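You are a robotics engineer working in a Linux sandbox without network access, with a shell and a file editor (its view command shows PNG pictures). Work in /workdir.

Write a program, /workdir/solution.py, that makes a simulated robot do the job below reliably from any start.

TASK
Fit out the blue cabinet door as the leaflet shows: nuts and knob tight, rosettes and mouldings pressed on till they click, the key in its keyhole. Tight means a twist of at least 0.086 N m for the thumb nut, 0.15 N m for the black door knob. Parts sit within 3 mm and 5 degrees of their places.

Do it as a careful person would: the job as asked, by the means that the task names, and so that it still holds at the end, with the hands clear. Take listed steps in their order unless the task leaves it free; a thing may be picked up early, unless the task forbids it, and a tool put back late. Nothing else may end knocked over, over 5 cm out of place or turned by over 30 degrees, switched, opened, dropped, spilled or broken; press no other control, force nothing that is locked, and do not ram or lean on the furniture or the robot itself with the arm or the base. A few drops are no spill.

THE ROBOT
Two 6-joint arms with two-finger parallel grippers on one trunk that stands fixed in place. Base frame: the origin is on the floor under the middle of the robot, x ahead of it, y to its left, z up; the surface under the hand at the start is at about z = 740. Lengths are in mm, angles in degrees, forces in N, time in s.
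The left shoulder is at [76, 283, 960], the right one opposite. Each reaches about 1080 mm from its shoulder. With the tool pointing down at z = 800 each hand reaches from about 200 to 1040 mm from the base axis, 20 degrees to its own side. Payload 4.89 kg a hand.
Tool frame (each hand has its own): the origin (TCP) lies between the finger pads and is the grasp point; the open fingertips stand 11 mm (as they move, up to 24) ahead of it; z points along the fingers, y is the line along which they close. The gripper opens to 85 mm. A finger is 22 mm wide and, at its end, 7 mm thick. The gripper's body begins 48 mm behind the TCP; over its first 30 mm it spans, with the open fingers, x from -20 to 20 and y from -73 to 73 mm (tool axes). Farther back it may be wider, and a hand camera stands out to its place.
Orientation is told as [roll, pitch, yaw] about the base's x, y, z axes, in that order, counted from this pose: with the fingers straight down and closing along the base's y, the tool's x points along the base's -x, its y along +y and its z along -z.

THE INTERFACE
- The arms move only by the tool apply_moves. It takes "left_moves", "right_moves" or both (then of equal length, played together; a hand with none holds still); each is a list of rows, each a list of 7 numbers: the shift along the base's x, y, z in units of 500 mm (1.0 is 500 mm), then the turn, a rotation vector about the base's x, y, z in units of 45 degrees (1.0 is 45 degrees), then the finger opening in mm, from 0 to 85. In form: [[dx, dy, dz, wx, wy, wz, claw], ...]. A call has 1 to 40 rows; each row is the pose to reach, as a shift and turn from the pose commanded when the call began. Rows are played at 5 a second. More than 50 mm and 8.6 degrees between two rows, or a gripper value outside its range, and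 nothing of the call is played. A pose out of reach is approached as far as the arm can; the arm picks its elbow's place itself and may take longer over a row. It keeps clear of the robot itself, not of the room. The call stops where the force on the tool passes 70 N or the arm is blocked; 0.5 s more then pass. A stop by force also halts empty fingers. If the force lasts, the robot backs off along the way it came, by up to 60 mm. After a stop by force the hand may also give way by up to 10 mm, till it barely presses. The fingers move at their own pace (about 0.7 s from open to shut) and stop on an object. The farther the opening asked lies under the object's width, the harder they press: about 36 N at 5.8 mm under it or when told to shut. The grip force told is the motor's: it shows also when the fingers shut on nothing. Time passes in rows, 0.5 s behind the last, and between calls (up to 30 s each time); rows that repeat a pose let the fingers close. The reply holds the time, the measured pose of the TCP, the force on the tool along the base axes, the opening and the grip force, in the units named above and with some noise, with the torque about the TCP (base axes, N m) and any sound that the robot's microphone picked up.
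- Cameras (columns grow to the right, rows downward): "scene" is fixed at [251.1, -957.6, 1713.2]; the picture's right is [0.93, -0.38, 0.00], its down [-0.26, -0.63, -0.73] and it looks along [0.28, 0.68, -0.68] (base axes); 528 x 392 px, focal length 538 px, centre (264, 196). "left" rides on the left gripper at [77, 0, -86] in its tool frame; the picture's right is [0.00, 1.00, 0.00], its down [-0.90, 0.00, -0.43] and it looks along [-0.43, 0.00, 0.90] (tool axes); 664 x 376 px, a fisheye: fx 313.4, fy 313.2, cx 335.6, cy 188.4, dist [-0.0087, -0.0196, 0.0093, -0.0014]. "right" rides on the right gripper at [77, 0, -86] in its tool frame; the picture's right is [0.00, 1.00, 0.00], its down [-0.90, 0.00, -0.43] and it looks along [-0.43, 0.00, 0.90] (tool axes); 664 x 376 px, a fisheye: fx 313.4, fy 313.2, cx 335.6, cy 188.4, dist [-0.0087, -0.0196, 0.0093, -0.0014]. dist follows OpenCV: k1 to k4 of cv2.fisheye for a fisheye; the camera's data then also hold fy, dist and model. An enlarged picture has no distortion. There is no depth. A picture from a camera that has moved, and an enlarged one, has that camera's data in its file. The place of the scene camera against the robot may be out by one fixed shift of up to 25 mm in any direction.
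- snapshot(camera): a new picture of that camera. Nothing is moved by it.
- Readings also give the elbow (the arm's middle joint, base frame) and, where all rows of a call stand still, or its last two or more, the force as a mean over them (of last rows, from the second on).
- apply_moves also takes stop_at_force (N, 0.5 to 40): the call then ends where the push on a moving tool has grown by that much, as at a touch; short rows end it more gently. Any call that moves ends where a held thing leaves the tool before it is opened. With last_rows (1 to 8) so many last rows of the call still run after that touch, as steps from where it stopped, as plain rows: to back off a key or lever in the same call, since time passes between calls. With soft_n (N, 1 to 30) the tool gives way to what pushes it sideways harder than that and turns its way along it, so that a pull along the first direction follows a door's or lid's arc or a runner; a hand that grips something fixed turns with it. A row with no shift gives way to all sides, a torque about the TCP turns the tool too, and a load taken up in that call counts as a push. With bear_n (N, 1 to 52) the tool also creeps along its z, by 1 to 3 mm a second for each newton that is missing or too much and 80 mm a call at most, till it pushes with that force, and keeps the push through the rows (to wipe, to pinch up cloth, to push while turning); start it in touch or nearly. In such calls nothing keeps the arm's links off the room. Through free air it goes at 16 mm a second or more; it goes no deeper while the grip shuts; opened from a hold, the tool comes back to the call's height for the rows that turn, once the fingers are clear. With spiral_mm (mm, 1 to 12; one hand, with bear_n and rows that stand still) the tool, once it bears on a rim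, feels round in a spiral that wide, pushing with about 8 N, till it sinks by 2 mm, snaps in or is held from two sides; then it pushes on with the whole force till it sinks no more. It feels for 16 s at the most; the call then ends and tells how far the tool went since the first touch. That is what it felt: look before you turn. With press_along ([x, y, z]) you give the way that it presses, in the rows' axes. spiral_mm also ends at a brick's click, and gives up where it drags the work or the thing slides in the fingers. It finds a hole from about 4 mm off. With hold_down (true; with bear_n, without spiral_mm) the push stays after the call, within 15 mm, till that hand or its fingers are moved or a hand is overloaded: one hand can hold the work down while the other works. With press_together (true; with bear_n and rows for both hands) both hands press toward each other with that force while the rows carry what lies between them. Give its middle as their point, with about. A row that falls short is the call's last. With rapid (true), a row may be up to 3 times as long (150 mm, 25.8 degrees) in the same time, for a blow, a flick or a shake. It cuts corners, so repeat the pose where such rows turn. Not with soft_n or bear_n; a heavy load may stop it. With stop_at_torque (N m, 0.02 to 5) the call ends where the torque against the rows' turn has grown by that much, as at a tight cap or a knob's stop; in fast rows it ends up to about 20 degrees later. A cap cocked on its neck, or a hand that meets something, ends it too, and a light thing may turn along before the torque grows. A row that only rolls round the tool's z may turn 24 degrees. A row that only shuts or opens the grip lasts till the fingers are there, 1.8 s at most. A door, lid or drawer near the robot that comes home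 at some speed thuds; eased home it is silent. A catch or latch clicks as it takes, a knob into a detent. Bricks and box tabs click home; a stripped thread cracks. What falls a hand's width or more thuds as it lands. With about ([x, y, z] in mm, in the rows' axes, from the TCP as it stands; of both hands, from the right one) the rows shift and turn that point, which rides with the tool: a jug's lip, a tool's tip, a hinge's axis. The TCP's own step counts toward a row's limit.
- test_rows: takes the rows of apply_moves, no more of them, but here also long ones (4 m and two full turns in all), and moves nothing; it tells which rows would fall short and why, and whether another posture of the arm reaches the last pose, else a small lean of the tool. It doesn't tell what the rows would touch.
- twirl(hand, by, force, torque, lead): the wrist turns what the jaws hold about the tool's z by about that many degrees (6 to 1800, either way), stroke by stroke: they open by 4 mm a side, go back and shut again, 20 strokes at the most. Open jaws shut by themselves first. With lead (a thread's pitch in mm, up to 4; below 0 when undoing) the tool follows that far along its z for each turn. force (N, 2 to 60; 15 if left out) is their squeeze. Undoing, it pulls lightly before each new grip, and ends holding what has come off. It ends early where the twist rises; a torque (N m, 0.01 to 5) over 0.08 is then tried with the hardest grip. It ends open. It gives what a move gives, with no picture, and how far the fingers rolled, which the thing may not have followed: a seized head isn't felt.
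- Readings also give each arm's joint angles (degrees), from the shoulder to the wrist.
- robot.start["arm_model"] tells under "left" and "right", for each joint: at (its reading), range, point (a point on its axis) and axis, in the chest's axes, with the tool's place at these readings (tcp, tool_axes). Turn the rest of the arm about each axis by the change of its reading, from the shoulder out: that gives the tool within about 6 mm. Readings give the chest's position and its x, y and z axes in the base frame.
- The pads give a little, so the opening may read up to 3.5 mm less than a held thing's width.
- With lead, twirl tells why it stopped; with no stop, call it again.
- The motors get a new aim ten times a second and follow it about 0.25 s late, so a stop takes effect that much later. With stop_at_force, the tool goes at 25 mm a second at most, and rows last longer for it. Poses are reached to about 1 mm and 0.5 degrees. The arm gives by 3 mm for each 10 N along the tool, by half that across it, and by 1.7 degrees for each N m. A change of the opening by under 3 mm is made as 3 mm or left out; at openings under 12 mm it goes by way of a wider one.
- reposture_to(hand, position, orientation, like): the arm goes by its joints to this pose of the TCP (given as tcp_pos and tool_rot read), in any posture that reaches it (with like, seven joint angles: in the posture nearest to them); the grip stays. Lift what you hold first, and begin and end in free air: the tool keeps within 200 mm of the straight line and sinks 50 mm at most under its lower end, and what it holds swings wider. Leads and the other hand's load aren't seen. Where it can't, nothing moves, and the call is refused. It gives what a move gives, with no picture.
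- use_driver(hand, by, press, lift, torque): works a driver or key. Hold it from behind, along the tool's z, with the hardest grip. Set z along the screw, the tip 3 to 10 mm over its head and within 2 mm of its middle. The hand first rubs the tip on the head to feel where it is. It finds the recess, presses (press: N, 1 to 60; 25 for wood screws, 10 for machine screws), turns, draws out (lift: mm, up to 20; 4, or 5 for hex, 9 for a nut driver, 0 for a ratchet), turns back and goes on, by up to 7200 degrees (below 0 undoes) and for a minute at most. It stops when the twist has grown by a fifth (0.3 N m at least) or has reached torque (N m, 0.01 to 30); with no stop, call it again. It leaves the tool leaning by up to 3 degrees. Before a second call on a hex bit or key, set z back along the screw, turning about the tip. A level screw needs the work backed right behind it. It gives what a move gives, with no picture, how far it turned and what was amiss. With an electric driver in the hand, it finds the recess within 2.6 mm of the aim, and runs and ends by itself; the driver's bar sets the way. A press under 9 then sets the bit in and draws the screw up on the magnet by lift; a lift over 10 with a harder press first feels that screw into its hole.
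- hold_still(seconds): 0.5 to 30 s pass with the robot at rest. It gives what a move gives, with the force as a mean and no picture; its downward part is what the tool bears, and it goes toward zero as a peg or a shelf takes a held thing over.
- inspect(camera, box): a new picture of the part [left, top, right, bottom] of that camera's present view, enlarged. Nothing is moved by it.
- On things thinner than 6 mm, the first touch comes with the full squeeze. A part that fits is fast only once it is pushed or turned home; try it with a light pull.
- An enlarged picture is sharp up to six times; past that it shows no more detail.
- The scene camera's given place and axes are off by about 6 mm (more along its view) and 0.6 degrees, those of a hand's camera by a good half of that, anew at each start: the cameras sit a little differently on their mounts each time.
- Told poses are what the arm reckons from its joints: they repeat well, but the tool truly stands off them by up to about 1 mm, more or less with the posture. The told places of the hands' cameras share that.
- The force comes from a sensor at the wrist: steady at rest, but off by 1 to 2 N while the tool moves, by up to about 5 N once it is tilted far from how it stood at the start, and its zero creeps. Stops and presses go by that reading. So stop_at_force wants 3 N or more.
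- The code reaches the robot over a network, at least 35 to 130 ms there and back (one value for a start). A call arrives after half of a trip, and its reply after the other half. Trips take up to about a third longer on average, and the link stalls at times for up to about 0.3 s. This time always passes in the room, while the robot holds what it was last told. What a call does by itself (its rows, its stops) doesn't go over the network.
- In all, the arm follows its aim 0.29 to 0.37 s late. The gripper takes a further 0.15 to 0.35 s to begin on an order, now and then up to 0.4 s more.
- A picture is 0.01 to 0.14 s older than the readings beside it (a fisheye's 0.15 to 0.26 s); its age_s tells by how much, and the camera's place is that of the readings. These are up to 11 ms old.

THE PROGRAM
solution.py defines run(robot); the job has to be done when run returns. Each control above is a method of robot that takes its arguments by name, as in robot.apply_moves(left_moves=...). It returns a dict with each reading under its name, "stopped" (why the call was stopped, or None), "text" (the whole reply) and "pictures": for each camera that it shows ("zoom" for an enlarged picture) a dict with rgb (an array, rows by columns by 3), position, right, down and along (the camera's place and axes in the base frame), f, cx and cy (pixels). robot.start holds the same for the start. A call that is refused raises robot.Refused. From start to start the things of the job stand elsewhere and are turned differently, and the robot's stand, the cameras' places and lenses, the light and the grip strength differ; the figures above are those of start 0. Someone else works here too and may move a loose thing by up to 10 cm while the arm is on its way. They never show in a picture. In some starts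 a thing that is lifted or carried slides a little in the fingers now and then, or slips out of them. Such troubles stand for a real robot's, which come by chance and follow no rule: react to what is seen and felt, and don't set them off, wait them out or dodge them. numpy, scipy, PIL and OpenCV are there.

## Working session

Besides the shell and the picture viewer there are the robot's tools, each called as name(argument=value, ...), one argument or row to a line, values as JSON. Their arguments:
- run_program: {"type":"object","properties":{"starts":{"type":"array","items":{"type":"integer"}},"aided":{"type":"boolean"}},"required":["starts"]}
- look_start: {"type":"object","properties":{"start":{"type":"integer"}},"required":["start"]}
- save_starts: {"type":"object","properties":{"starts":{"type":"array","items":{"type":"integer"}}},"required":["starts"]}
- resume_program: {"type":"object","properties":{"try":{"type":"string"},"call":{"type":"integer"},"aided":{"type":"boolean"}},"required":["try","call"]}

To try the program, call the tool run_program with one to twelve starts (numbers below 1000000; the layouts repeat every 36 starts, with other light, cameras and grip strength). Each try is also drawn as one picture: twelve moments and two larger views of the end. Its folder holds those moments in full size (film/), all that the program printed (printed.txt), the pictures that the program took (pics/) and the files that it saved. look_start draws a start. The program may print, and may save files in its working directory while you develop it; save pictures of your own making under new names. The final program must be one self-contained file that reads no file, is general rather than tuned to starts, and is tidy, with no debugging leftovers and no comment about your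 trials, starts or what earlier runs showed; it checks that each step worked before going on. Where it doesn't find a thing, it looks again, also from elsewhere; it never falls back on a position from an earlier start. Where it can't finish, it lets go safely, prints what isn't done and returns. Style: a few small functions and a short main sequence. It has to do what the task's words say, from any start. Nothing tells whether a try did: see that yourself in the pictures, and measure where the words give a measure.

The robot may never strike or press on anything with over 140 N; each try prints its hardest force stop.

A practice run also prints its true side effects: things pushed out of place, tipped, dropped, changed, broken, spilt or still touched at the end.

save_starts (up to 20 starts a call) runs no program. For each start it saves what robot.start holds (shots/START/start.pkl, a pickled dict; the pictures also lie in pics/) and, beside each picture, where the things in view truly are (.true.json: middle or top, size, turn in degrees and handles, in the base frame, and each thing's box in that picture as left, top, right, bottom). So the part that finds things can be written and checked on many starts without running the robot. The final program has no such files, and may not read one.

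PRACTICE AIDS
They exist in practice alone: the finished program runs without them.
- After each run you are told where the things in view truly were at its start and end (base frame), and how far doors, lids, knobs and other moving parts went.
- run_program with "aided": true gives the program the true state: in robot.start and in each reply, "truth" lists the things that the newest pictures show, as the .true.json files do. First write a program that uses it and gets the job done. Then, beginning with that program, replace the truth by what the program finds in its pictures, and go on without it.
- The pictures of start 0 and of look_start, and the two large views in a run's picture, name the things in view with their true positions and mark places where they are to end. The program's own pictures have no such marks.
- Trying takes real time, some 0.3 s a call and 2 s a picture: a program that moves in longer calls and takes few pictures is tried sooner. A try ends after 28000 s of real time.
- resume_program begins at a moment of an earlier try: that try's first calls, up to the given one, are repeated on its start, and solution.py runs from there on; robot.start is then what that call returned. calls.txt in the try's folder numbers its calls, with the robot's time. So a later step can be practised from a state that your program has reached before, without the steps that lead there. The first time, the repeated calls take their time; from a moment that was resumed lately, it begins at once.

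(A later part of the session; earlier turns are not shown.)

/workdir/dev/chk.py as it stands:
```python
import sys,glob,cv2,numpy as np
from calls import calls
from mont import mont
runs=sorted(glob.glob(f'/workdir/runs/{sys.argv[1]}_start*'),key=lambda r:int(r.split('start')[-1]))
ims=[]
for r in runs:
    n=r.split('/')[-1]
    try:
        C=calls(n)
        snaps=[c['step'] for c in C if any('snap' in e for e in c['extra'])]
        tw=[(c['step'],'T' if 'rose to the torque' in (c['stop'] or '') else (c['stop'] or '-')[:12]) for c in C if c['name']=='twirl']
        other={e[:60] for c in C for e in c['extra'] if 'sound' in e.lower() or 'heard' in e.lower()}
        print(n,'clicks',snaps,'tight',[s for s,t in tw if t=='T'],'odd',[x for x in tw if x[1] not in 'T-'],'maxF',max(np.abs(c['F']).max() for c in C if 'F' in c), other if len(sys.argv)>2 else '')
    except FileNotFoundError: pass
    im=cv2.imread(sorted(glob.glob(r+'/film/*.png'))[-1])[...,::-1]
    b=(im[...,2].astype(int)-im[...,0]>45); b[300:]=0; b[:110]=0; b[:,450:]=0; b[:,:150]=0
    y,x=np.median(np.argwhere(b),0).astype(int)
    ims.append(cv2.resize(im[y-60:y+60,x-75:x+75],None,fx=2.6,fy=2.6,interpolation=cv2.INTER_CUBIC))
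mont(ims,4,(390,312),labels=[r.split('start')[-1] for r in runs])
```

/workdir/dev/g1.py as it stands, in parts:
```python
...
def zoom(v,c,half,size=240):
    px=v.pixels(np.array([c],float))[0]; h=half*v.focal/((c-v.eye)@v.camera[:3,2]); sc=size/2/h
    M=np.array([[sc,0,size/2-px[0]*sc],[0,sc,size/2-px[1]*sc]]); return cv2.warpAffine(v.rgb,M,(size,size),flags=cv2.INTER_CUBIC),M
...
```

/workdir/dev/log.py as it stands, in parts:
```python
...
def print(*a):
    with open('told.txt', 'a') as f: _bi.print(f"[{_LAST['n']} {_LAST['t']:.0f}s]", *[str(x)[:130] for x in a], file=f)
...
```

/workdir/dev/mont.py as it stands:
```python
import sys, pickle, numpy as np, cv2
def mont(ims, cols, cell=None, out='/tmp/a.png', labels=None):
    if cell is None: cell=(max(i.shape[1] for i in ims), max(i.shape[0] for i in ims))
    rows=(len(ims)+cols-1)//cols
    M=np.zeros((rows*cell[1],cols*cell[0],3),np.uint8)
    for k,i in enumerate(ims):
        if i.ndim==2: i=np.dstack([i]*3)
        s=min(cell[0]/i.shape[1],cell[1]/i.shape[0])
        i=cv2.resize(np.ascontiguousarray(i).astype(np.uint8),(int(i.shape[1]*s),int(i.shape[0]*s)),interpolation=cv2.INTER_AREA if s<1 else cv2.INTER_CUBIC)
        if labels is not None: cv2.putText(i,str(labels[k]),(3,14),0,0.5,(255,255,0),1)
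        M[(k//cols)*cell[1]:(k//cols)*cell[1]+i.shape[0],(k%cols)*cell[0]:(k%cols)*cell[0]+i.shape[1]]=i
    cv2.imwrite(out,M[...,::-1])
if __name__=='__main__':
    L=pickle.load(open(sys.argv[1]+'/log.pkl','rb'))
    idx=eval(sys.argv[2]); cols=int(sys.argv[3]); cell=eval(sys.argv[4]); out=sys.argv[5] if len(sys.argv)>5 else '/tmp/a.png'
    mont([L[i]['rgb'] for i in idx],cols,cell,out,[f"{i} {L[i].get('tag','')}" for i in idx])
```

View /workdir/runs/033_start20/film.png

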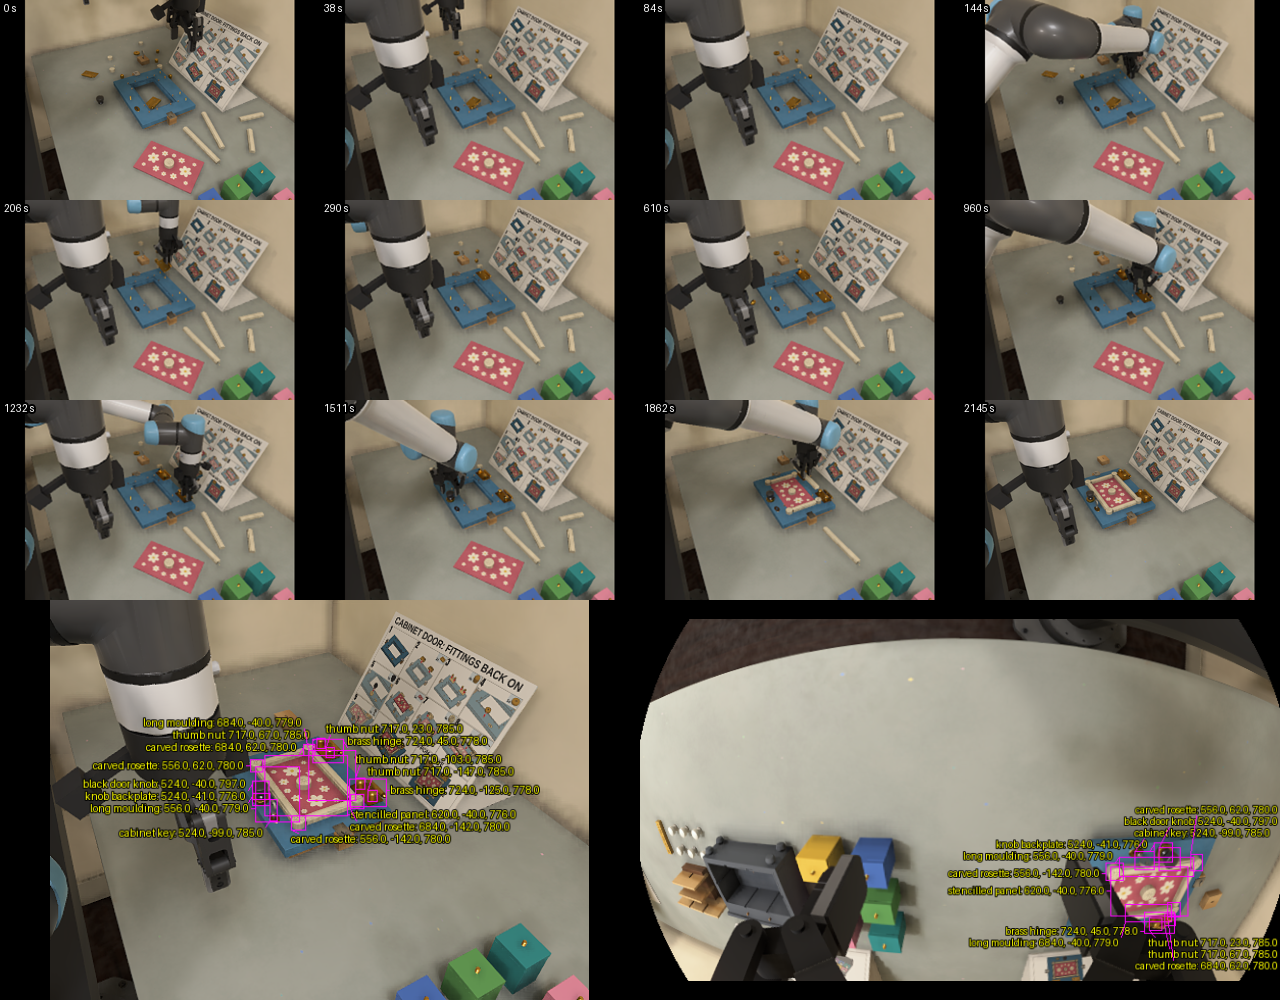

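```bash
cd /workdir/dev; python chk.py 033; cat ../runs/033_start20/printed.txt | tail -40; sed -n 1,400p ../src/h_job.py
```

```text
the hinge has moved in the fingers
the right arm was stopped in row 4 (right hand): the held thing left the tool; the commanded pose is now the measured one
the right arm was stopped in row 4 (right hand): the held thing left the tool; the commanded pose is now the measured one


# ---------------------------------------------------------------- looking

def door_views(bench, arm):
    """Pictures of the door from different places and turns of one hand."""
    heading, views = np.degrees(arm.heading(bench.door[:3, 3])), []
    spots = [(-140, 0, 228, 0), (-30, 110 * arm.sign, 228, 0), (-30, -110 * arm.sign, 228, 0)]
    for x, y, z, yaw in spots + [(0, 0, 158, heading + turn) for turn in (-115, 0, 115)]:
        bench.go(arm, np.r_[bench.door[:3, 3] + (x, y, z), 0, 0, yaw], 85)
        views.append(arm.picture())
    return views


def hide_door(views, door):
    for view, prism in itertools.product(views, DOOR[:6]):
        view.hide(apply(door, cloud([prism], 10)))


def find_door(bench, arm):
    """Finds the door as this hand has it, the error of its camera, and the table's hue in it."""
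    for _ in range(3):
        views = door_views(bench, arm)
        arm.door, arm.camera_error, share = calibrate(views, rough_door(views[:3]))
        bench.door = arm.door
        if share > 0.4:
            hide_door(views, arm.door)
            arm.table_hue = np.median(np.vstack([table_hues(view, arm.door) for view in views]), 0)
            return
    raise Lost('the door was not found')


def survey(bench):
    """Finds the door, the leaflet and the loose parts, which all stand upright at first."""
    for arm in bench.arms:
        arm.reach(arm.rest)
    for arm in bench.arms:
        find_door(bench, arm)
    views = [bench.look_at(spot) for spot in bench.lookouts()]
    hide_door(views, bench.door)
    bench.leaflet = find_leaflet([view for view, (x, _) in zip(views, LOOKOUTS) if x > 200], bench.door)
    while views:
        bench.note(views.pop(0))
    for side in (1, -1):  # the door's window is deep, so the camera has to be right over it
        bench.note(bench.look_at(apply(bench.door, [(0, 47 * side, 0)])[0], 200, 90 * side))
    for part in bench.loose():
        part.sure = part.quality > 0.6


def scan_round(bench, kind, point, radius, count):
    """Looks round a point. Returns the pictures, and so many rough frames for a part of this kind within the radius."""
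    known = bench.known()
    scans = [Scan(view, kind, point, known) for view in bench.look_round(point, radius + kind.shape.radius)]
    return scans, likely_places(scans, scatter(kind.shape, point, radius, bench.door), known, count) if scans else []


def look_closely(bench, part):
    """The part as pictures from close by have it, with no quality if they show nothing. They need to bear it out less
    if it lies as it was known to lie."""
    kind = part.kind
    scans, places = scan_round(bench, kind, part.middle, 15 + kind.shape.radius / 4, 1)
    place, score = best_place(scans, places) if len(places) else (part.place, 0)
    if not score or bench.beyond([Part(kind, place).middle])[0] > 0:
        return Part(kind, part.place)
    place = bit_first(scans, place) if kind is KEY and place[2, 2] > 0.9 else steadied(kind.shape, place)
    found = Part(kind, place, score, sure=True, examined=True)
    if part.examined and length(found.middle - part.middle) < 5 and place[:3, 2] @ part.place[:3, 2] > 0.98:
        found.quality += 0.15
    return found


def examine(bench, part):
    """Finds out whether a part is there, and how it lies."""
    bench.seen.remove(part)
    bench.last_seen[part.kind] = part.middle
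    found = look_closely(bench, part)
    if found.quality > CREDIBLE:
        bench.add(found)
    else:
        bench.duds.append(part)


def search(bench, kind):
    """Looks over the bench in overlapping patches, outward from where a missing part was last, till it shows. A poor
    likeness is settled for only once some patches have shown no better one."""
    near, finds = bench.last_seen.get(kind, bench.door[:3, 3]), []
    steps = [(x, y, 0) for x, y in itertools.product(range(-900, 901, 90), repeat=2) if (x + y) % 180 == 0]
    spots = np.r_[near[:2], TABLE + 25] + sorted(steps, key=np.linalg.norm)
    for count, spot in enumerate(spots[bench.beyond(spots) < 30]):
        scans, places = scan_round(bench, kind, spot, 100, 4)
        for part in (Part(kind, place) for place in places if scores(scans, place[None], 1)[0] > 0.22):
            if bench.beyond([part.middle])[0] > 0 or bench.is_dud(part):
                continue
            finds.append(look_closely(bench, part))
            if finds[-1].quality > CONVINCING:
                break
            bench.duds.append(part)
        best = max(finds, key=lambda part: part.quality, default=None)
        if best and best.quality > max(CONVINCING - 0.012 * count, CREDIBLE):
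            bench.add(best)
            return
    bench.duds.clear()
    bench.setbacks += 5
    raise Trouble(f'a {kind.name} was not found')


def aim(bench, plan, opening):
    """Brings the hand over a part and measures it. Returns whether it still lies as planned."""
    arm, part, before = plan.arm, plan.part, plan.part.place
    above = hover(before @ plan.grip.hand, part.bottom)
    bench.go(arm, above, 85 if arm.gaps(above, 85, bench.obstacles(arm)).min() > 3 else opening)
    view = arm.picture()
    if part.examined:
        part.sure = scores([Scan(view, part.kind, part.middle, bench.known()[:1])], before[None], 3)[0] > 0.08
    close = measure(view, part.kind, before) if part.upright else Part(part.kind, before)
    bench.note(view)
    if not part.sure or part not in bench.loose():
        return False
    if close.quality > 0.35:
        part.place = close.place
    return length(part.at - before[:3, 3]) < 4 and abs(poses_of(inverse(before) @ part.place)[5]) < 5


# ---------------------------------------------------------------- handling

def descend(arm, pose, opening):
    """Comes down on a pose in stages, which evens out the joints' friction, and stops at anything in the way."""
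    arm.stay(opening, rows=1)
    arm.reach(raised(pose, 50))
    arm.reach(raised(pose, 16), stop_at_force=8)
    if arm.move(pose, step=3, stop_at_force=6) and arm.pose[2] > pose[2] + 2.5:
        raise Trouble(f'something is in the way of the {arm.side} hand')


def lower(arm, pose, free):
    """Lowers the hand, through the last free mm gently, till it touches. Returns how far over the pose it is then."""
    arm.reach(raised(pose, free + 12), stop_at_force=8)
    arm.reach(raised(pose, free + 3), step=3, stop_at_force=8)
    arm.move(raised(pose, -3), step=1.2, stop_at_force=3)
    return arm.pose[2] - pose[2]


def lift(arm):
    """Lifts the hand with a long first row, since after a press it also springs sideways."""
    height = max(CARRY + 30 - arm.pose[2], 10)
    arm.play([raised(arm.aim, min(rise, height)) for rise in np.arange(46, height + 46, 46)])


def let_go(arm, opening):
    """Opens the fingers, draws them back if they lean, and lifts them."""
    arm.stay(opening)
    if frames(arm.pose)[2, 2] < 0.98:
        arm.move(poses_of(frames(arm.pose) @ frame(z=20)), step=10)
    lift(arm)


def holds(plan):
    return abs(plan.arm.width - plan.grip.width) < 2.5 + 0.1 * plan.grip.width


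def check_grip(plan):
    if not holds(plan):
        raise Trouble(f'the {plan.part.kind.name} is not in the fingers as it should be')


def take(bench, plan):
    """Grips and lifts a part. Returns the plan with the grip as it came out."""
    part, arm, grip = plan.part, plan.arm, plan.grip
    bench.strike(part)
    descend(arm, poses_of(part.place @ grip.hand), grip.opening)
    arm.stay(0)
    check_grip(plan)
    bench.duds.clear()
    miss = apply(inverse(part.place @ grip.hand), [arm.pose[:3]])[0]
    bench.held = plan = plan._replace(grip=grip._replace(hand=grip.hand @ frame(miss[0], 0, miss[2])))
    arm.reach(hover(frames(arm.pose), part.bottom), step=25)
    return plan


def carry(bench, plan, height):
    """Brings the held part to a height over its goal."""
    kind, arm, hand = plan.part.kind, plan.arm, plan.grip.hand
    load = apply(inverse(hand), cloud(kind.solid, 12))
    bench.go(arm, hover(plan.goal @ hand, kind.shape.bottom(plan.goal)), load=load)
    arm.reach(raised(poses_of(plan.goal @ hand), height))
    check_grip(plan)


def release(bench):
    let_go(bench.held.arm, bench.held.grip.opening)
    bench.held = None


def put_down(bench, plan):
    carry(bench, plan, 35)
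    with suppress(Trouble):  # if it touches down early, it is let go there
        lower(plan.arm, poses_of(plan.goal @ plan.grip.hand), 6)
    release(bench)
    bench.seen.append(Part(plan.part.kind, plan.part.kind.shape.settled(plan.goal[None])[0], 1, examined=True))


def drag(bench, plan):
    arm, part, pose = plan.arm, plan.part, poses_of(plan.part.place @ plan.grip.hand)
    bench.seen.remove(part)
    bench.last_seen[part.kind] = Part(part.kind, plan.goal).middle
    arm.stay(0)
    arm.reach(raised(pose, 45))
    lower(arm, pose, 8)
    way = line(arm.aim, arm.aim + np.r_[plan.goal[:3, 3] - part.at, 0, 0, 0], 5)
    arm.play([arm.aim] * 4 + list(way), bear_n=6, press_along=[0, 0, -1])
    let_go(arm, 0)
    bench.setbacks += 0.5


def make_reachable(bench, parts):
    """Moves one of these parts, or else a part that hems it in, a step toward where it can go to its seat."""
    neighbours = [other for other in bench.loose() if other not in parts and other.kind is not HOLDER
                  and clearance(apply(other.place, other.kind.shape.skin), solids(parts)).min() < 20]
    for part in parts + neighbours:
        if plan := bench.aside(bench.takes(part, pinches(part))):
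            if aim(bench, plan, plan.grip.opening):
                put_down(bench, take(bench, plan))
            return
    for part in parts:
        if plan := bench.drag(part):
            if aim(bench, plan, 0):
                drag(bench, plan)
            return
    bench.strike(parts[0])
    raise Trouble(f'a {parts[0].kind.name} cannot be reached')


def recover(bench):
    """After some trouble: puts down a part that is still held, and frees the hands."""
    plan = bench.held
    if plan and holds(plan):
        lift(plan.arm)
        put_down(bench, bench.aside([plan]) or plan._replace(goal=plan.part.place))
    elif plan:
        bench.last_seen[plan.part.kind] = plan.arm.pose[:3]
    bench.held = None
    for arm in bench.arms:
        if arm.pose[2] < CARRY + 20:
            let_go(arm, arm.claw or min(arm.width + 6, 85))


# ---------------------------------------------------------------- fitting

def line_up(bench, plan):
    """The pose that seats the held part, from one picture that shows both it and the door."""
    arm, grip = plan.arm, plan.grip.hand
    view, hand = arm.picture(), frames(arm.pose)
    held = Part(plan.part.kind, hand @ inverse(grip))
    if held.kind is HINGE:
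        held = measure(view, HINGE, held.place, 3)
        if held.quality < 0.35:
            raise Trouble('the hinge has moved in the fingers')
        grip = inverse(held.place) @ hand
    for part in [held, *bench.fitted]:
        view.hide(apply(part.place, cloud(part.kind.solid, 12)))
    return poses_of(door_shift(view, arm.door) @ plan.goal @ grip)


def set_on(plan, pose, seat):
    """Lowers the held part over its studs or into its hole, feeling round for them if need be."""
    arm = plan.arm
    if lower(arm, pose, seat.entry) > seat.rest + 1.7 and seat.kind is KEY:  # it may only have brushed the rim
        arm.move(raised(pose, -3), step=1.2, stop_at_force=4)
    if arm.pose[2] - pose[2] > seat.rest + 1.7 and seat.kind is not HINGE:
        arm.stay(rows=5, bear_n=7, press_along=[0, 0, -1], spiral_mm=2.5 if seat.kind in (SHORT, LONG) else 4)
    check_grip(plan)
    if arm.pose[2] - pose[2] > seat.rest + 3.2:
        raise Trouble(f'the {seat.kind.name} does not go on')
    if seat.kind is KEY:  # it tips toward its bit when let go, unless it already stands against that side of the hole
        arm.move(arm.aim + np.r_[3 * plan.goal[:3, 0], 0, 0, 0], step=0.6, stop_at_force=3)


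def screw_down(arm, kind, pose, least):
    """Twirls a part till it is tight, which it can't be before the least turn. Returns whether it came tight.

    The fingers keep their height, clear of the hinge, as it runs down in them.
    """
    turned = 0
    for _ in range(8):
        stop = arm.call('twirl', hand=arm.side, by=1800, force=15, torque=THREADS[kind], lead=0.1) or ''
        turned += sum(map(float, re.findall(r'fingers rolled: *(-?[\d.]+)', arm.reply['text'])))
        if 'rose to the torque' in stop and turned > least:
            arm.call('twirl', hand=arm.side, by=30, force=15, torque=1.45 * THREADS[kind])  # a last nip, for a margin
            return True
        if stop:  # a twist that comes early is a finger that touches below; else the fingers have slipped off above
            pose = raised(pose, 0.8 if 'twist' in stop else -0.8)
        pose[5] = arm.pose[5]
        arm.stay(kind.width + 8)
        arm.play([raised(pose, 4), raised(pose, 4), raised(pose, 2), pose])
    return False


def press_home(bench, part, force):
    """Presses on the middle of a part with the shut fingers. Returns whether it clicked."""
    plan = bench.press(part, np.zeros((1, 3)))
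    if plan is None:
        return False
    arm, clicks, hand = plan.arm, plan.arm.clicks, part.place @ plan.grip.hand
    bench.go(arm, hover(hand, part.bottom), 0)
    lower(arm, poses_of(hand), 4)
    arm.stay(rows=10, bear_n=force)
    let_go(arm, 0)
    return arm.clicks > clicks


def install(bench, plan, seat):
    """Takes a part to its seat and makes it fast. Returns whether it was felt or heard to go home; if not, or if it
    is the key, which may lean, it is left to be examined."""
    kind, arm, clicks = seat.kind, plan.arm, plan.arm.clicks
    plan = take(bench, plan)
    carry(bench, plan, seat.entry + 20)
    pose = line_up(bench, plan)
    set_on(plan, pose, seat)
    home = screw_down(arm, kind, raised(pose, seat.rest), 1800) if kind in THREADS else kind is not KEY
    if kind in PUSHES and abs(plan.grip.hand[0, 3]) < 20:
        arm.stay(rows=10, bear_n=PUSHES[kind])
    release(bench)
    if kind in PUSHES:
        home = arm.clicks > clicks or press_home(bench, Part(kind, plan.goal), PUSHES[kind])
    if not home:
        bench.seen.append(Part(kind, plan.goal, 1, examined=True))
        bench.setbacks += 0.5
    return home


def on_seat(bench, part, seat):
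    x, y, z, roll, pitch, yaw = poses_of(inverse(bench.door @ seat.place) @ part.place)
    slant = 3.5 + bench.setbacks if seat.kind is KEY else 8
    return np.hypot(x, y) < 3 and z < seat.rest + 2.5 and np.hypot(roll, pitch) < slant \
        and abs(wrap(yaw, seat.kind.period or 1)) < 5


def make_fast(bench, part, seat):
    """Presses or screws home a part that was found resting on its seat."""
    kind, part.place = part.kind, bench.door @ seat.place
    if kind in PUSHES and not press_home(bench, part, PUSHES[kind] + 15):
        print(f'Not sure: a {kind.name} was pressed on, but no click was heard')
    if kind in THREADS:
        part.place = part.place @ frame(z=seat.rest)
        plan = easiest(bench.takes(part, kind.grips()))
        if plan is None:
            raise Lost(f'a {kind.name} cannot be reached to tighten it')
        hand = plan.arm.door @ seat.place @ frame(z=seat.rest) @ plan.grip.hand
        bench.go(plan.arm, hover(hand, part.bottom), plan.grip.opening)
        descend(plan.arm, poses_of(hand), plan.grip.opening)
        tight = screw_down(plan.arm, kind, poses_of(hand), -1)
        let_go(plan.arm, plan.grip.opening)
        if not tight:
            raise Lost(f'a {kind.name} does not come tight')
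    bench.seen.remove(part)


def advance(bench, seat):
    """Does the next thing that a step of the leaflet needs. Returns whether the step is done."""
    parts = bench.loose(seat.kind)
    if doubtful := [part for part in bench.loose() if not part.sure]:
        examine(bench, doubtful[0])
    elif missing := [kind for kind, count in bench.stock.items() if len(bench.loose(kind)) < count]:
        search(bench, missing[0])
    elif seated := [part for part in parts if on_seat(bench, part, seat)]:
        make_fast(bench, seated[0], seat)
        return True
    elif awkward := next(bench.awkward(), None):
        make_reachable(bench, [awkward])
    elif plan := easiest([bench.direct(part, seat) for part in parts]):
        return aim(bench, plan, plan.grip.opening) and install(bench, plan, seat)
    else:
        make_reachable(bench, parts)
    return False


def turn_to_key(bench):
    """From here on the key is a part of its own, to be examined in its holder."""
    for holder in bench.loose(HOLDER):
        bench.fixtures.append((holder.place, [WOOD_BLOCK]))
        bench.seen = [Part(KEY, holder.place @ KEY_TIP, 1, examined=True)]
    bench.stock = Counter([KEY])


def fit(bench, seat):
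    """One step of the leaflet, taken up again after any trouble."""
    bench.setbacks, troubled = 0, False
    while bench.setbacks < 12:
        try:
            if troubled:
                recover(bench)
            troubled = False
            if any(advance(bench, seat) for _ in range(20)):
                bench.stock[seat.kind] -= 1
                bench.fitted.append(Part(seat.kind, bench.door @ seat.place))
                return
            bench.setbacks += 4
        except (Trouble, ValueError) as trouble:  # the latter from a picture that nothing can be fitted to
            print(trouble)
            bench.setbacks, troubled = bench.setbacks + 1, True
```

View /tmp/a.png

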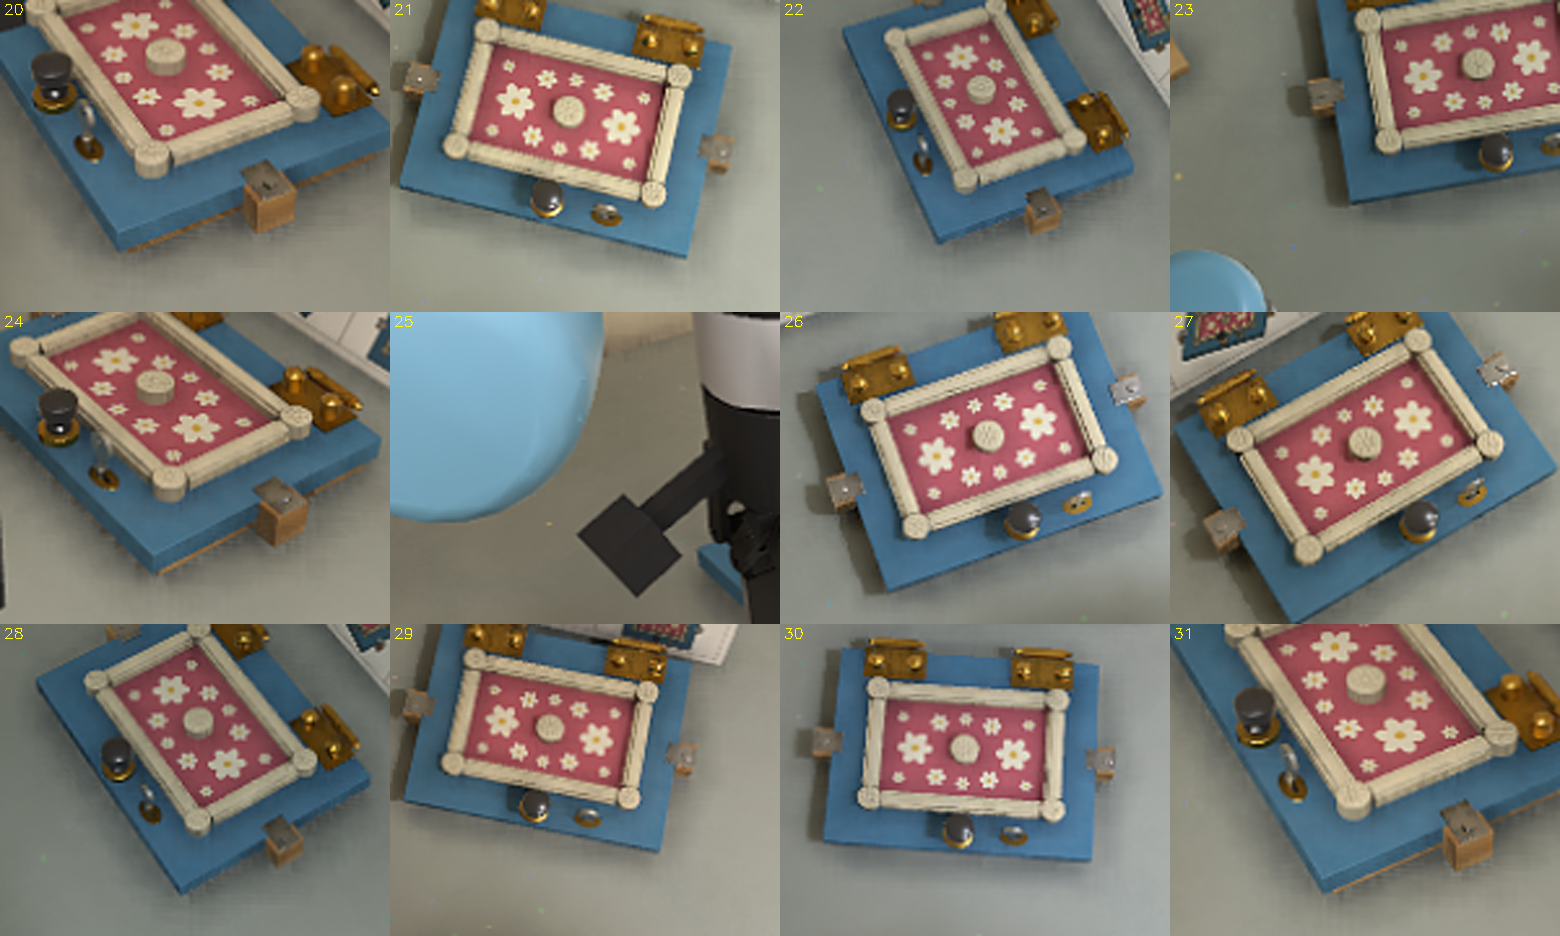

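```bash
cd /workdir/dev; cat > chk2.py <<'E'
import sys,glob,cv2,numpy as np
from mont import mont
ims=[];labs=[]
for n in sys.argv[2:]:
    r=f'/workdir/runs/{sys.argv[1]}_start{n}'
    im=cv2.imread(sorted(glob.glob(r+'/film/*.png'))[-1])[...,::-1]
    i=im.astype(int)
    red=((i[...,0]-i[...,1]>45)&(i[...,2]>=i[...,1]-2)).astype(np.uint8)
    blue=cv2.blur((i[...,2]-i[...,0]>40).astype(np.float32),(81,81))
    s=cv2.blur(red.astype(np.float32),(41,41))*blue
    y,x=np.unravel_index(s.argmax(),s.shape)
    p=cv2.copyMakeBorder(im,100,100,100,100,cv2.BORDER_CONSTANT)
    ims.append(cv2.resize(p[y+100-72:y+100+72,x+100-90:x+100+90],(520,416),interpolation=cv2.INTER_CUBIC));labs.append(n)
mont(ims,3,(520,416),labels=labs)
E
python chk2.py 033 20 23 24 25 31; head -c 1500 ../runs/033_start20/calls.txt; echo; tail -30 ../runs/033_start20/calls.txt | cut -c1-220; for r in ../runs/033_start*; do echo $r $(grep -ci click $r/calls.txt) $(grep -ci "rose to the torque" $r/calls.txt); done
```

```text
1 3.1 s apply_moves
2 4.6 s apply_moves
3 7.3 s apply_moves
4 8.2 s apply_moves
5 8.3 s inspect
6 9.8 s apply_moves
7 10.7 s apply_moves
8 10.8 s inspect
9 12.5 s apply_moves
10 13.4 s apply_moves
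11 13.5 s inspect
12 16.9 s apply_moves
13 17.8 s apply_moves
14 17.8 s inspect
15 21.8 s apply_moves
16 22.7 s apply_moves
17 22.8 s inspect
18 26.7 s apply_moves
19 27.6 s apply_moves
20 27.7 s inspect
21 33.0 s apply_moves
22 35.5 s apply_moves
23 36.4 s apply_moves
24 36.5 s inspect
25 38.0 s apply_moves
26 38.9 s apply_moves
27 39.0 s inspect
28 41.6 s apply_moves
29 43.4 s apply_moves
30 43.4 s inspect
31 48.2 s apply_moves
32 49.1 s apply_moves
33 49.2 s inspect
34 53.1 s apply_moves
35 54.0 s apply_moves
36 54.1 s inspect
37 58.0 s apply_moves
38 58.9 s apply_moves
39 59.0 s inspect
40 63.0 s apply_moves
41 65.3 s apply_moves
42 66.2 s apply_moves
43 66.3 s inspect
44 68.1 s apply_moves
45 69.0 s apply_moves
46 69.1 s inspect
47 70.8 s apply_moves
48 71.8 s apply_moves
49 71.8 s inspect
50 73.8 s apply_moves
51 74.7 s apply_moves
52 74.8 s inspect
53 76.7 s apply_moves
54 77.6 s apply_moves
55 77.7 s inspect
56 79.4 s apply_moves
57 80.3 s apply_moves
58 80.4 s inspect
59 81.7 s apply_moves
60 83.6 s apply_moves
61 84.5 s apply_moves
62 84.6 s inspect
63 86.3 s apply_moves
64 87.2 s apply_moves
65 87.3 s inspect
66 89.0 s apply_moves
67 89.9 s apply_moves
68 90.0 s inspect
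69 92.0 s apply_moves
70 92.8 s apply_moves
71 92.9 s inspect
72 94.8 s apply_moves
73 95.7 s apply_mov
702 2083.7 s apply_moves
703 2085.2 s apply_moves
704 2087.7 s apply_moves
705 2088.7 s apply_moves
706 2089.6 s apply_moves
707 2089.7 s inspect
708 2090.8 s apply_moves
709 2092.3 s apply_moves
710 2093.9 s apply_moves
711 2097.6 s apply_moves
712 2106.0 s apply_moves
713 2107.9 s apply_moves
714 2109.6 s apply_moves
715 2110.5 s apply_moves
716 2114.0 s apply_moves
717 2118.2 s apply_moves
718 2119.9 s apply_moves
719 2120.1 s inspect
720 2123.6 s apply_moves
721 2124.5 s apply_moves
722 2124.6 s inspect
723 2127.5 s apply_moves
724 2128.4 s apply_moves
725 2128.5 s inspect
726 2131.5 s apply_moves
727 2132.4 s apply_moves
728 2132.5 s inspect
729 2142.3 s apply_moves
730 2143.6 s apply_moves
731 2144.6 s apply_moves
../runs/033_start20 0 0
../runs/033_start21 0 0
../runs/033_start22 0 0
../runs/033_start23 0 0
../runs/033_start24 0 0
../runs/033_start25 0 0
../runs/033_start26 0 0
../runs/033_start27 0 0
../runs/033_start28 0 0
../runs/033_start29 0 0
../runs/033_start30 0 0
../runs/033_start31 0 0
```

View /tmp/a.png

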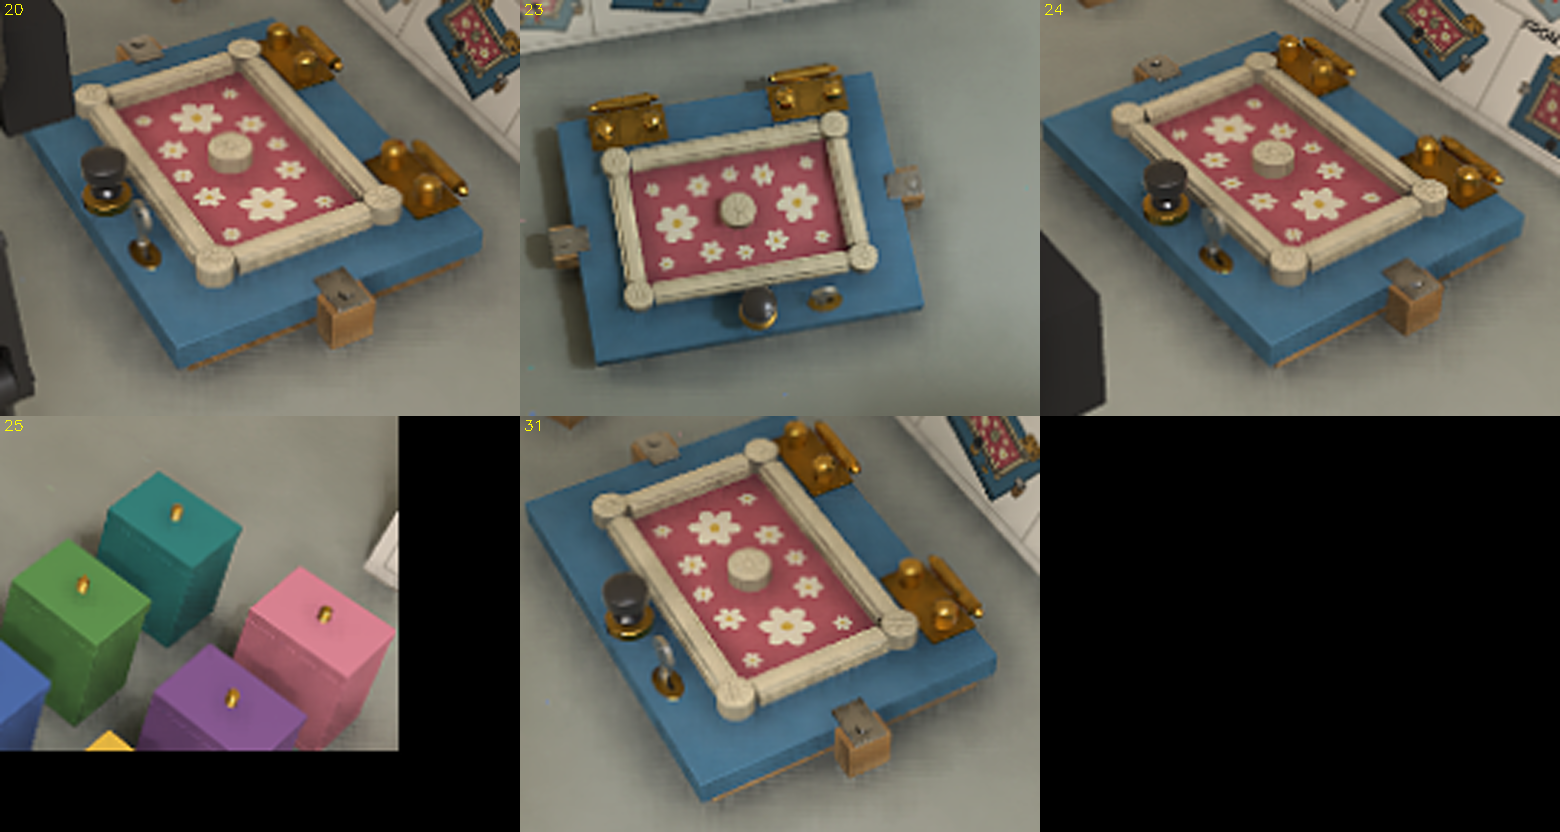

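View /workdir/runs/033_start25/film.png

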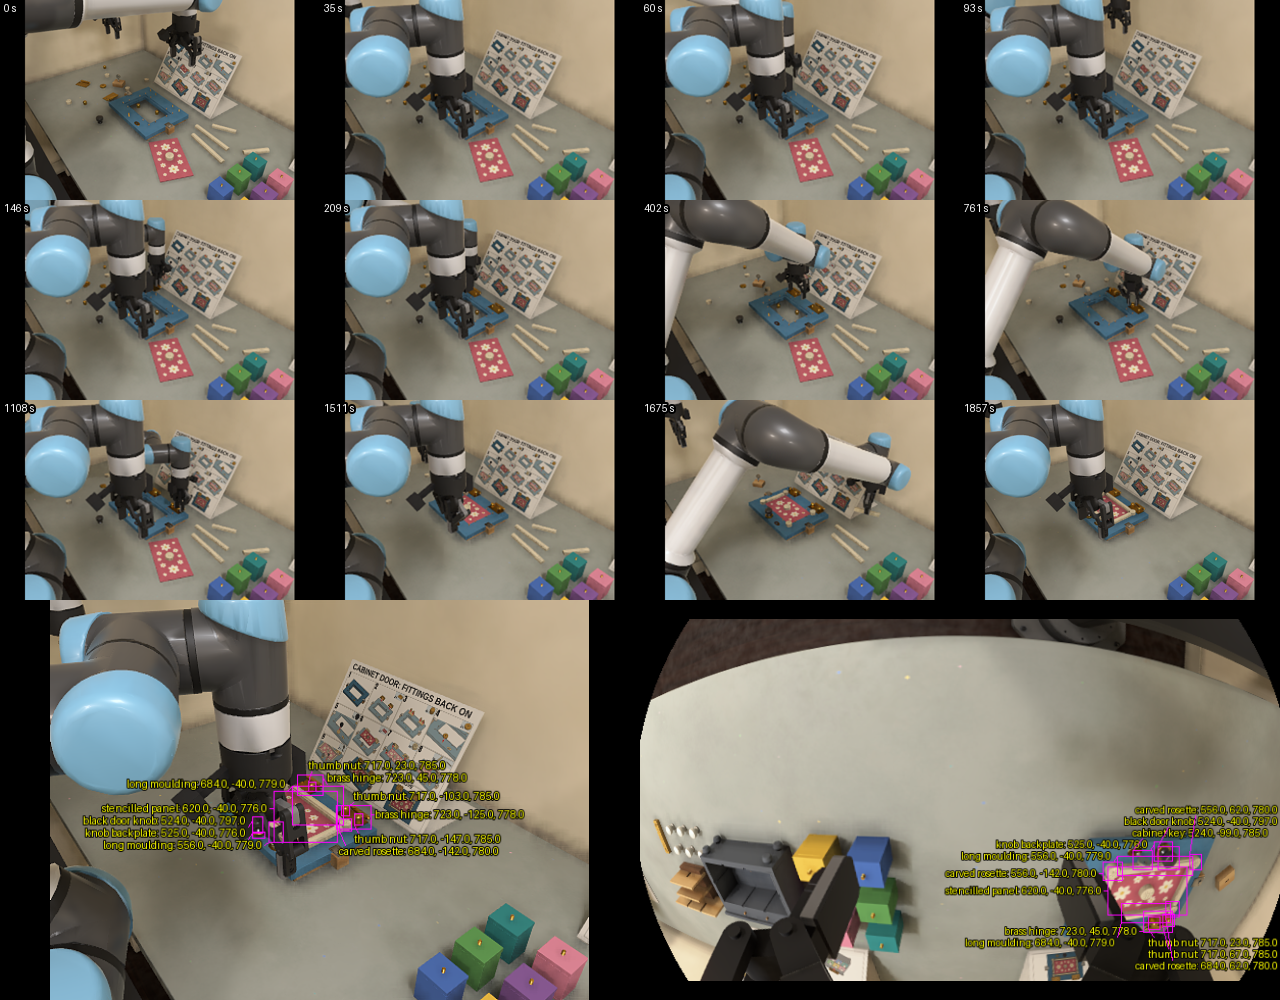

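run_program(
  starts=[32,33,34,35],
)

```text
start 32: the program ran to its end; ended at 1970 s after 655 calls; force stops 0; side effects: none; picture: runs/034_start32/film.png
truly, at the start (base frame, mm): brass hinge middle [412.0, 216.0, 746.0], turned 111.0 degrees; brass hinge middle [823.0, 222.0, 746.0], turned 108.0 degrees; knob backplate middle [561.0, 214.0, 744.0], turned 40.0 degrees; stencilled panel middle [571.0, -360.0, 749.0], turned -89.0 degrees; cabinet key middle [767.0, 346.0, 777.0], turned -94.0 degrees; thumb nut middle [435.0, 69.0, 750.0], turned -88.0 degrees; thumb nut middle [635.0, 231.0, 750.0], turned -163.0 degrees; thumb nut middle [507.0, 125.0, 750.0], turned -118.0 degrees; thumb nut middle [897.0, 290.0, 750.0], turned 136.0 degrees; black door knob middle [824.0, 77.0, 756.0], turned -94.0 degrees; carved rosette middle [773.0, 426.0, 748.0], turned -43.0 degrees; carved rosette middle [632.0, 11.0, 748.0], turned -12.0 degrees; carved rosette middle [604.0, 308.0, 748.0], turned 60.0 degrees; carved rosette middle [662.0, 420.0, 748.0], turned 68.0 degrees; long moulding middle [703.0, -340.0, 746.0], turned -76.0 degrees; long moulding middle [773.0, -363.0, 746.0], turned -97.0 degrees
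truly, at the end (base frame, mm): brass hinge middle [773.0, 45.0, 778.0], turned -90.0 degrees; brass hinge middle [774.0, -125.0, 778.0], turned -91.0 degrees; knob backplate middle [574.0, -39.0, 776.0], turned 41.0 degrees; stencilled panel middle [670.0, -40.0, 776.0], turned -90.0 degrees; cabinet key middle [574.0, -99.0, 785.0], turned -90.0 degrees; thumb nut middle [767.0, -103.0, 785.0], turned -106.0 degrees; thumb nut middle [767.0, 67.0, 785.0], turned -179.0 degrees; thumb nut middle [767.0, 23.0, 785.0], turned -139.0 degrees; thumb nut middle [767.0, -147.0, 785.0], turned 111.0 degrees; black door knob middle [574.0, -40.0, 797.0], turned -118.0 degrees; carved rosette middle [606.0, 62.0, 780.0], turned -42.0 degrees; carved rosette middle [734.0, -142.0, 780.0], turned -16.0 degrees; carved rosette middle [734.0, 62.0, 780.0], turned 60.0 degrees; carved rosette middle [606.0, -142.0, 780.0], turned 150.0 degrees; long moulding middle [734.0, -40.0, 779.0], turned -90.0 degrees; long moulding middle [606.0, -40.0, 779.0], turned 90.0 degrees

start 33: the program ran to its end; ended at 2086 s after 640 calls; force stops 0; side effects: none; picture: runs/034_start33/film.png
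truly, at the start (base frame, mm): brass hinge middle [714.0, 173.0, 746.0], turned 78.0 degrees; brass hinge middle [844.0, 251.0, 746.0], turned -28.0 degrees; knob backplate middle [801.0, 382.0, 744.0], turned 11.0 degrees; stencilled panel middle [564.0, -373.0, 749.0], turned -85.0 degrees; cabinet key middle [605.0, 352.0, 777.0], turned -57.0 degrees; thumb nut middle [634.0, -65.0, 750.0], turned -90.0 degrees; thumb nut middle [419.0, -69.0, 750.0], turned -74.0 degrees; thumb nut middle [444.0, 163.0, 750.0], turned 22.0 degrees; thumb nut middle [464.0, -14.0, 750.0], turned 101.0 degrees; black door knob middle [320.0, 214.0, 756.0], turned 162.0 degrees; carved rosette middle [443.0, 32.0, 748.0], turned 125.0 degrees; carved rosette middle [920.0, 272.0, 748.0], turned 96.0 degrees; carved rosette middle [383.0, 367.0, 748.0], turned 35.0 degrees; carved rosette middle [616.0, 198.0, 748.0], turned -167.0 degrees; long moulding middle [431.0, -306.0, 746.0], turned -86.0 degrees; long moulding middle [669.0, -343.0, 746.0], turned -82.0 degrees
truly, at the end (base frame, mm): brass hinge middle [723.0, -124.0, 778.0], turned -90.0 degrees; brass hinge middle [724.0, 45.0, 778.0], turned -90.0 degrees; knob backplate middle [524.0, -40.0, 776.0], turned 11.0 degrees; stencilled panel middle [620.0, -40.0, 776.0], turned -90.0 degrees; cabinet key middle [524.0, -99.0, 785.0], turned -90.0 degrees; thumb nut middle [717.0, 23.0, 785.0], turned -111.0 degrees; thumb nut middle [717.0, -147.0, 785.0], turned -106.0 degrees; thumb nut middle [717.0, 67.0, 785.0], turned 5.0 degrees; thumb nut middle [717.0, -103.0, 785.0], turned 6.0 degrees; black door knob middle [524.0, -40.0, 797.0], turned 124.0 degrees; carved rosette middle [684.0, 62.0, 780.0], turned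 121.0 degrees; carved rosette middle [556.0, 62.0, 780.0], turned 56.0 degrees; carved rosette middle [556.0, -142.0, 780.0], turned 76.0 degrees; carved rosette middle [684.0, -142.0, 780.0], turned -165.0 degrees; long moulding middle [556.0, -40.0, 779.0], turned 90.0 degrees; long moulding middle [684.0, -40.0, 779.0], turned 90.0 degrees
the thumb nut is not in the fingers as it should be

start 34: the program ran to its end; ended at 2180 s after 732 calls; force stops 0; side effects: none; picture: runs/034_start34/film.png
truly, at the start (base frame, mm): brass hinge middle [887.0, 239.0, 746.0], turned -76.0 degrees; brass hinge middle [765.0, 327.0, 746.0], turned -95.0 degrees; knob backplate middle [903.0, -119.0, 744.0], turned -75.0 degrees; stencilled panel middle [666.0, -377.0, 749.0], turned -81.0 degrees; cabinet key middle [935.0, 364.0, 777.0], turned -74.0 degrees; thumb nut middle [1012.0, 284.0, 750.0], turned -117.0 degrees; thumb nut middle [764.0, 221.0, 750.0], turned 149.0 degrees; thumb nut middle [873.0, 443.0, 750.0], turned 38.0 degrees; thumb nut middle [912.0, 116.0, 750.0], turned -36.0 degrees; black door knob middle [500.0, 80.0, 756.0], turned -165.0 degrees; carved rosette middle [586.0, 255.0, 748.0], turned 63.0 degrees; carved rosette middle [698.0, 317.0, 748.0], turned -4.0 degrees; carved rosette middle [542.0, 202.0, 748.0], turned 37.0 degrees; long moulding middle [578.0, -83.0, 746.0], turned 147.0 degrees; long moulding middle [852.0, -311.0, 746.0], turned -91.0 degrees; short moulding middle [757.0, -5.0, 746.0], turned 22.0 degrees
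truly, at the end (base frame, mm): brass hinge middle [874.0, 45.0, 778.0], turned -90.0 degrees; brass hinge middle [873.0, -125.0, 778.0], turned -90.0 degrees; knob backplate middle [673.0, -40.0, 776.0], turned -74.0 degrees; stencilled panel middle [770.0, -40.0, 776.0], turned -90.0 degrees; cabinet key middle [674.0, -99.0, 785.0], turned -90.0 degrees; thumb nut middle [867.0, -147.0, 785.0], turned -135.0 degrees; thumb nut middle [867.0, 67.0, 785.0], turned 126.0 degrees; thumb nut middle [867.0, -103.0, 785.0], turned 49.0 degrees; thumb nut middle [867.0, 23.0, 785.0], turned -74.0 degrees; black door knob middle [674.0, -40.0, 797.0], turned 174.0 degrees; carved rosette middle [706.0, -142.0, 780.0], turned -31.0 degrees; carved rosette middle [834.0, -142.0, 780.0], turned 64.0 degrees; carved rosette middle [834.0, 62.0, 780.0], turned -9.0 degrees; carved rosette middle [706.0, 62.0, 780.0], turned -12.0 degrees; long moulding middle [834.0, -40.0, 779.0], turned 90.0 degrees; long moulding middle [706.0, -40.0, 779.0], turned 90.0 degrees
the thumb nut is not in the fingers as it should be

start 35: the program ran to its end; ended at 2028 s after 639 calls; force stops 0; side effects: none; picture: runs/034_start35/film.png
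truly, at the start (base frame, mm): brass hinge middle [534.0, 430.0, 746.0], turned 137.0 degrees; brass hinge middle [761.0, 464.0, 746.0], turned -134.0 degrees; knob backplate middle [734.0, 282.0, 744.0], turned -72.0 degrees; stencilled panel middle [456.0, -298.0, 749.0], turned -101.0 degrees; cabinet key middle [751.0, 369.0, 777.0], turned -55.0 degrees; thumb nut middle [675.0, -68.0, 750.0], turned -37.0 degrees; thumb nut middle [594.0, 306.0, 750.0], turned -143.0 degrees; thumb nut middle [755.0, 154.0, 750.0], turned 169.0 degrees; thumb nut middle [497.0, 342.0, 750.0], turned -6.0 degrees; black door knob middle [421.0, 255.0, 756.0], turned 89.0 degrees; carved rosette middle [512.0, 137.0, 748.0], turned -28.0 degrees; carved rosette middle [666.0, 318.0, 748.0], turned -174.0 degrees; carved rosette middle [585.0, 207.0, 748.0], turned -68.0 degrees; carved rosette middle [921.0, 387.0, 748.0], turned -155.0 degrees; long moulding middle [617.0, -391.0, 746.0], turned -122.0 degrees; long moulding middle [748.0, -290.0, 746.0], turned -64.0 degrees
truly, at the end (base frame, mm): brass hinge middle [774.0, 45.0, 778.0], turned -90.0 degrees; brass hinge middle [774.0, -125.0, 778.0], turned -90.0 degrees; knob backplate middle [574.0, -40.0, 776.0], turned -90.0 degrees; stencilled panel middle [670.0, -40.0, 776.0], turned -90.0 degrees; cabinet key middle [573.0, -99.0, 785.0], turned -89.0 degrees; thumb nut middle [767.0, 67.0, 785.0], turned -56.0 degrees; thumb nut middle [767.0, -103.0, 785.0], turned -161.0 degrees; thumb nut middle [767.0, 23.0, 785.0], turned 143.0 degrees; thumb nut middle [767.0, -147.0, 785.0], turned -24.0 degrees; black door knob middle [574.0, -40.0, 797.0], turned 58.0 degrees; carved rosette middle [606.0, -142.0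, 780.0], turned 18.0 degrees; carved rosette middle [734.0, 62.0, 780.0], turned -169.0 degrees; carved rosette middle [734.0, -142.0, 780.0], turned -70.0 degrees; carved rosette middle [606.0, 62.0, 780.0], turned 160.0 degrees; long moulding middle [734.0, -40.0, 779.0], turned -90.0 degrees; long moulding middle [606.0, -40.0, 779.0], turned 90.0 degrees
the left arm was stopped in row 4 (left hand): the held thing left the tool; the commanded pose is now the measured one
the left arm was stopped in row 4 (left hand): the held thing left the tool; the commanded pose is now the measured one
```

```bash
cd /workdir/dev; python chk2.py 034 32 33 34 35; cp /tmp/a.png /tmp/b.png; python - <<'E'
import glob,cv2
from mont import mont
f=sorted(glob.glob('/workdir/runs/033_start25/pics/*zoom.png'),key=lambda p:int(p.split('/')[-1].split('_')[0]))[-6:]
print(f)
mont([cv2.imread(p)[...,::-1] for p in f],3,(520,400),labels=[p.split('/')[-1] for p in f])
E
cat ../runs/034_start3*/printed.txt; cmp ../solution.py ../runs/034_start35/solution.py && echo same; grep -nE "truth|open\(|pickle|imwrite|\.save|start [0-9]|TODO" ../solution.py; sed -n 400,460p ../src/h_job.py
```

```text
['/workdir/runs/033_start25/pics/609_zoom.png', '/workdir/runs/033_start25/pics/619_zoom.png', '/workdir/runs/033_start25/pics/629_zoom.png', '/workdir/runs/033_start25/pics/632_zoom.png', '/workdir/runs/033_start25/pics/635_zoom.png', '/workdir/runs/033_start25/pics/638_zoom.png']
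the thumb nut is not in the fingers as it should be
the thumb nut is not in the fingers as it should be
the left arm was stopped in row 4 (left hand): the held thing left the tool; the commanded pose is now the measured one
the left arm was stopped in row 4 (left hand): the held thing left the tool; the commanded pose is now the measured one
same
            bench.setbacks, troubled = bench.setbacks + 1, True
    raise Lost(f'a {seat.kind.name} could not be fitted')


def withdraw(bench):
    """Puts down what is still held, right below the hand if there is no better place, and clears the hands away."""
    with suppress(Trouble):
        recover(bench)
    try:
        if bench.held:
            bench.held.arm.move(raised(bench.held.arm.pose, TABLE - bench.held.arm.pose[2]), stop_at_force=4)
            release(bench)
        for arm in bench.arms:
            bench.go(arm, arm.rest)
    except Trouble as trouble:
        print(trouble)


def run(robot):
    bench = Bench(robot)
    try:
        survey(bench)
        for seat in SEATS:
            if seat.kind is KEY:
                turn_to_key(bench)
            fit(bench, seat)
    except (Lost, Trouble) as trouble:
        print(f'Stopped: {trouble}. Not fitted:', ', '.join(seat.kind.name for seat in SEATS[len(bench.fitted):]))
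    withdraw(bench)
```

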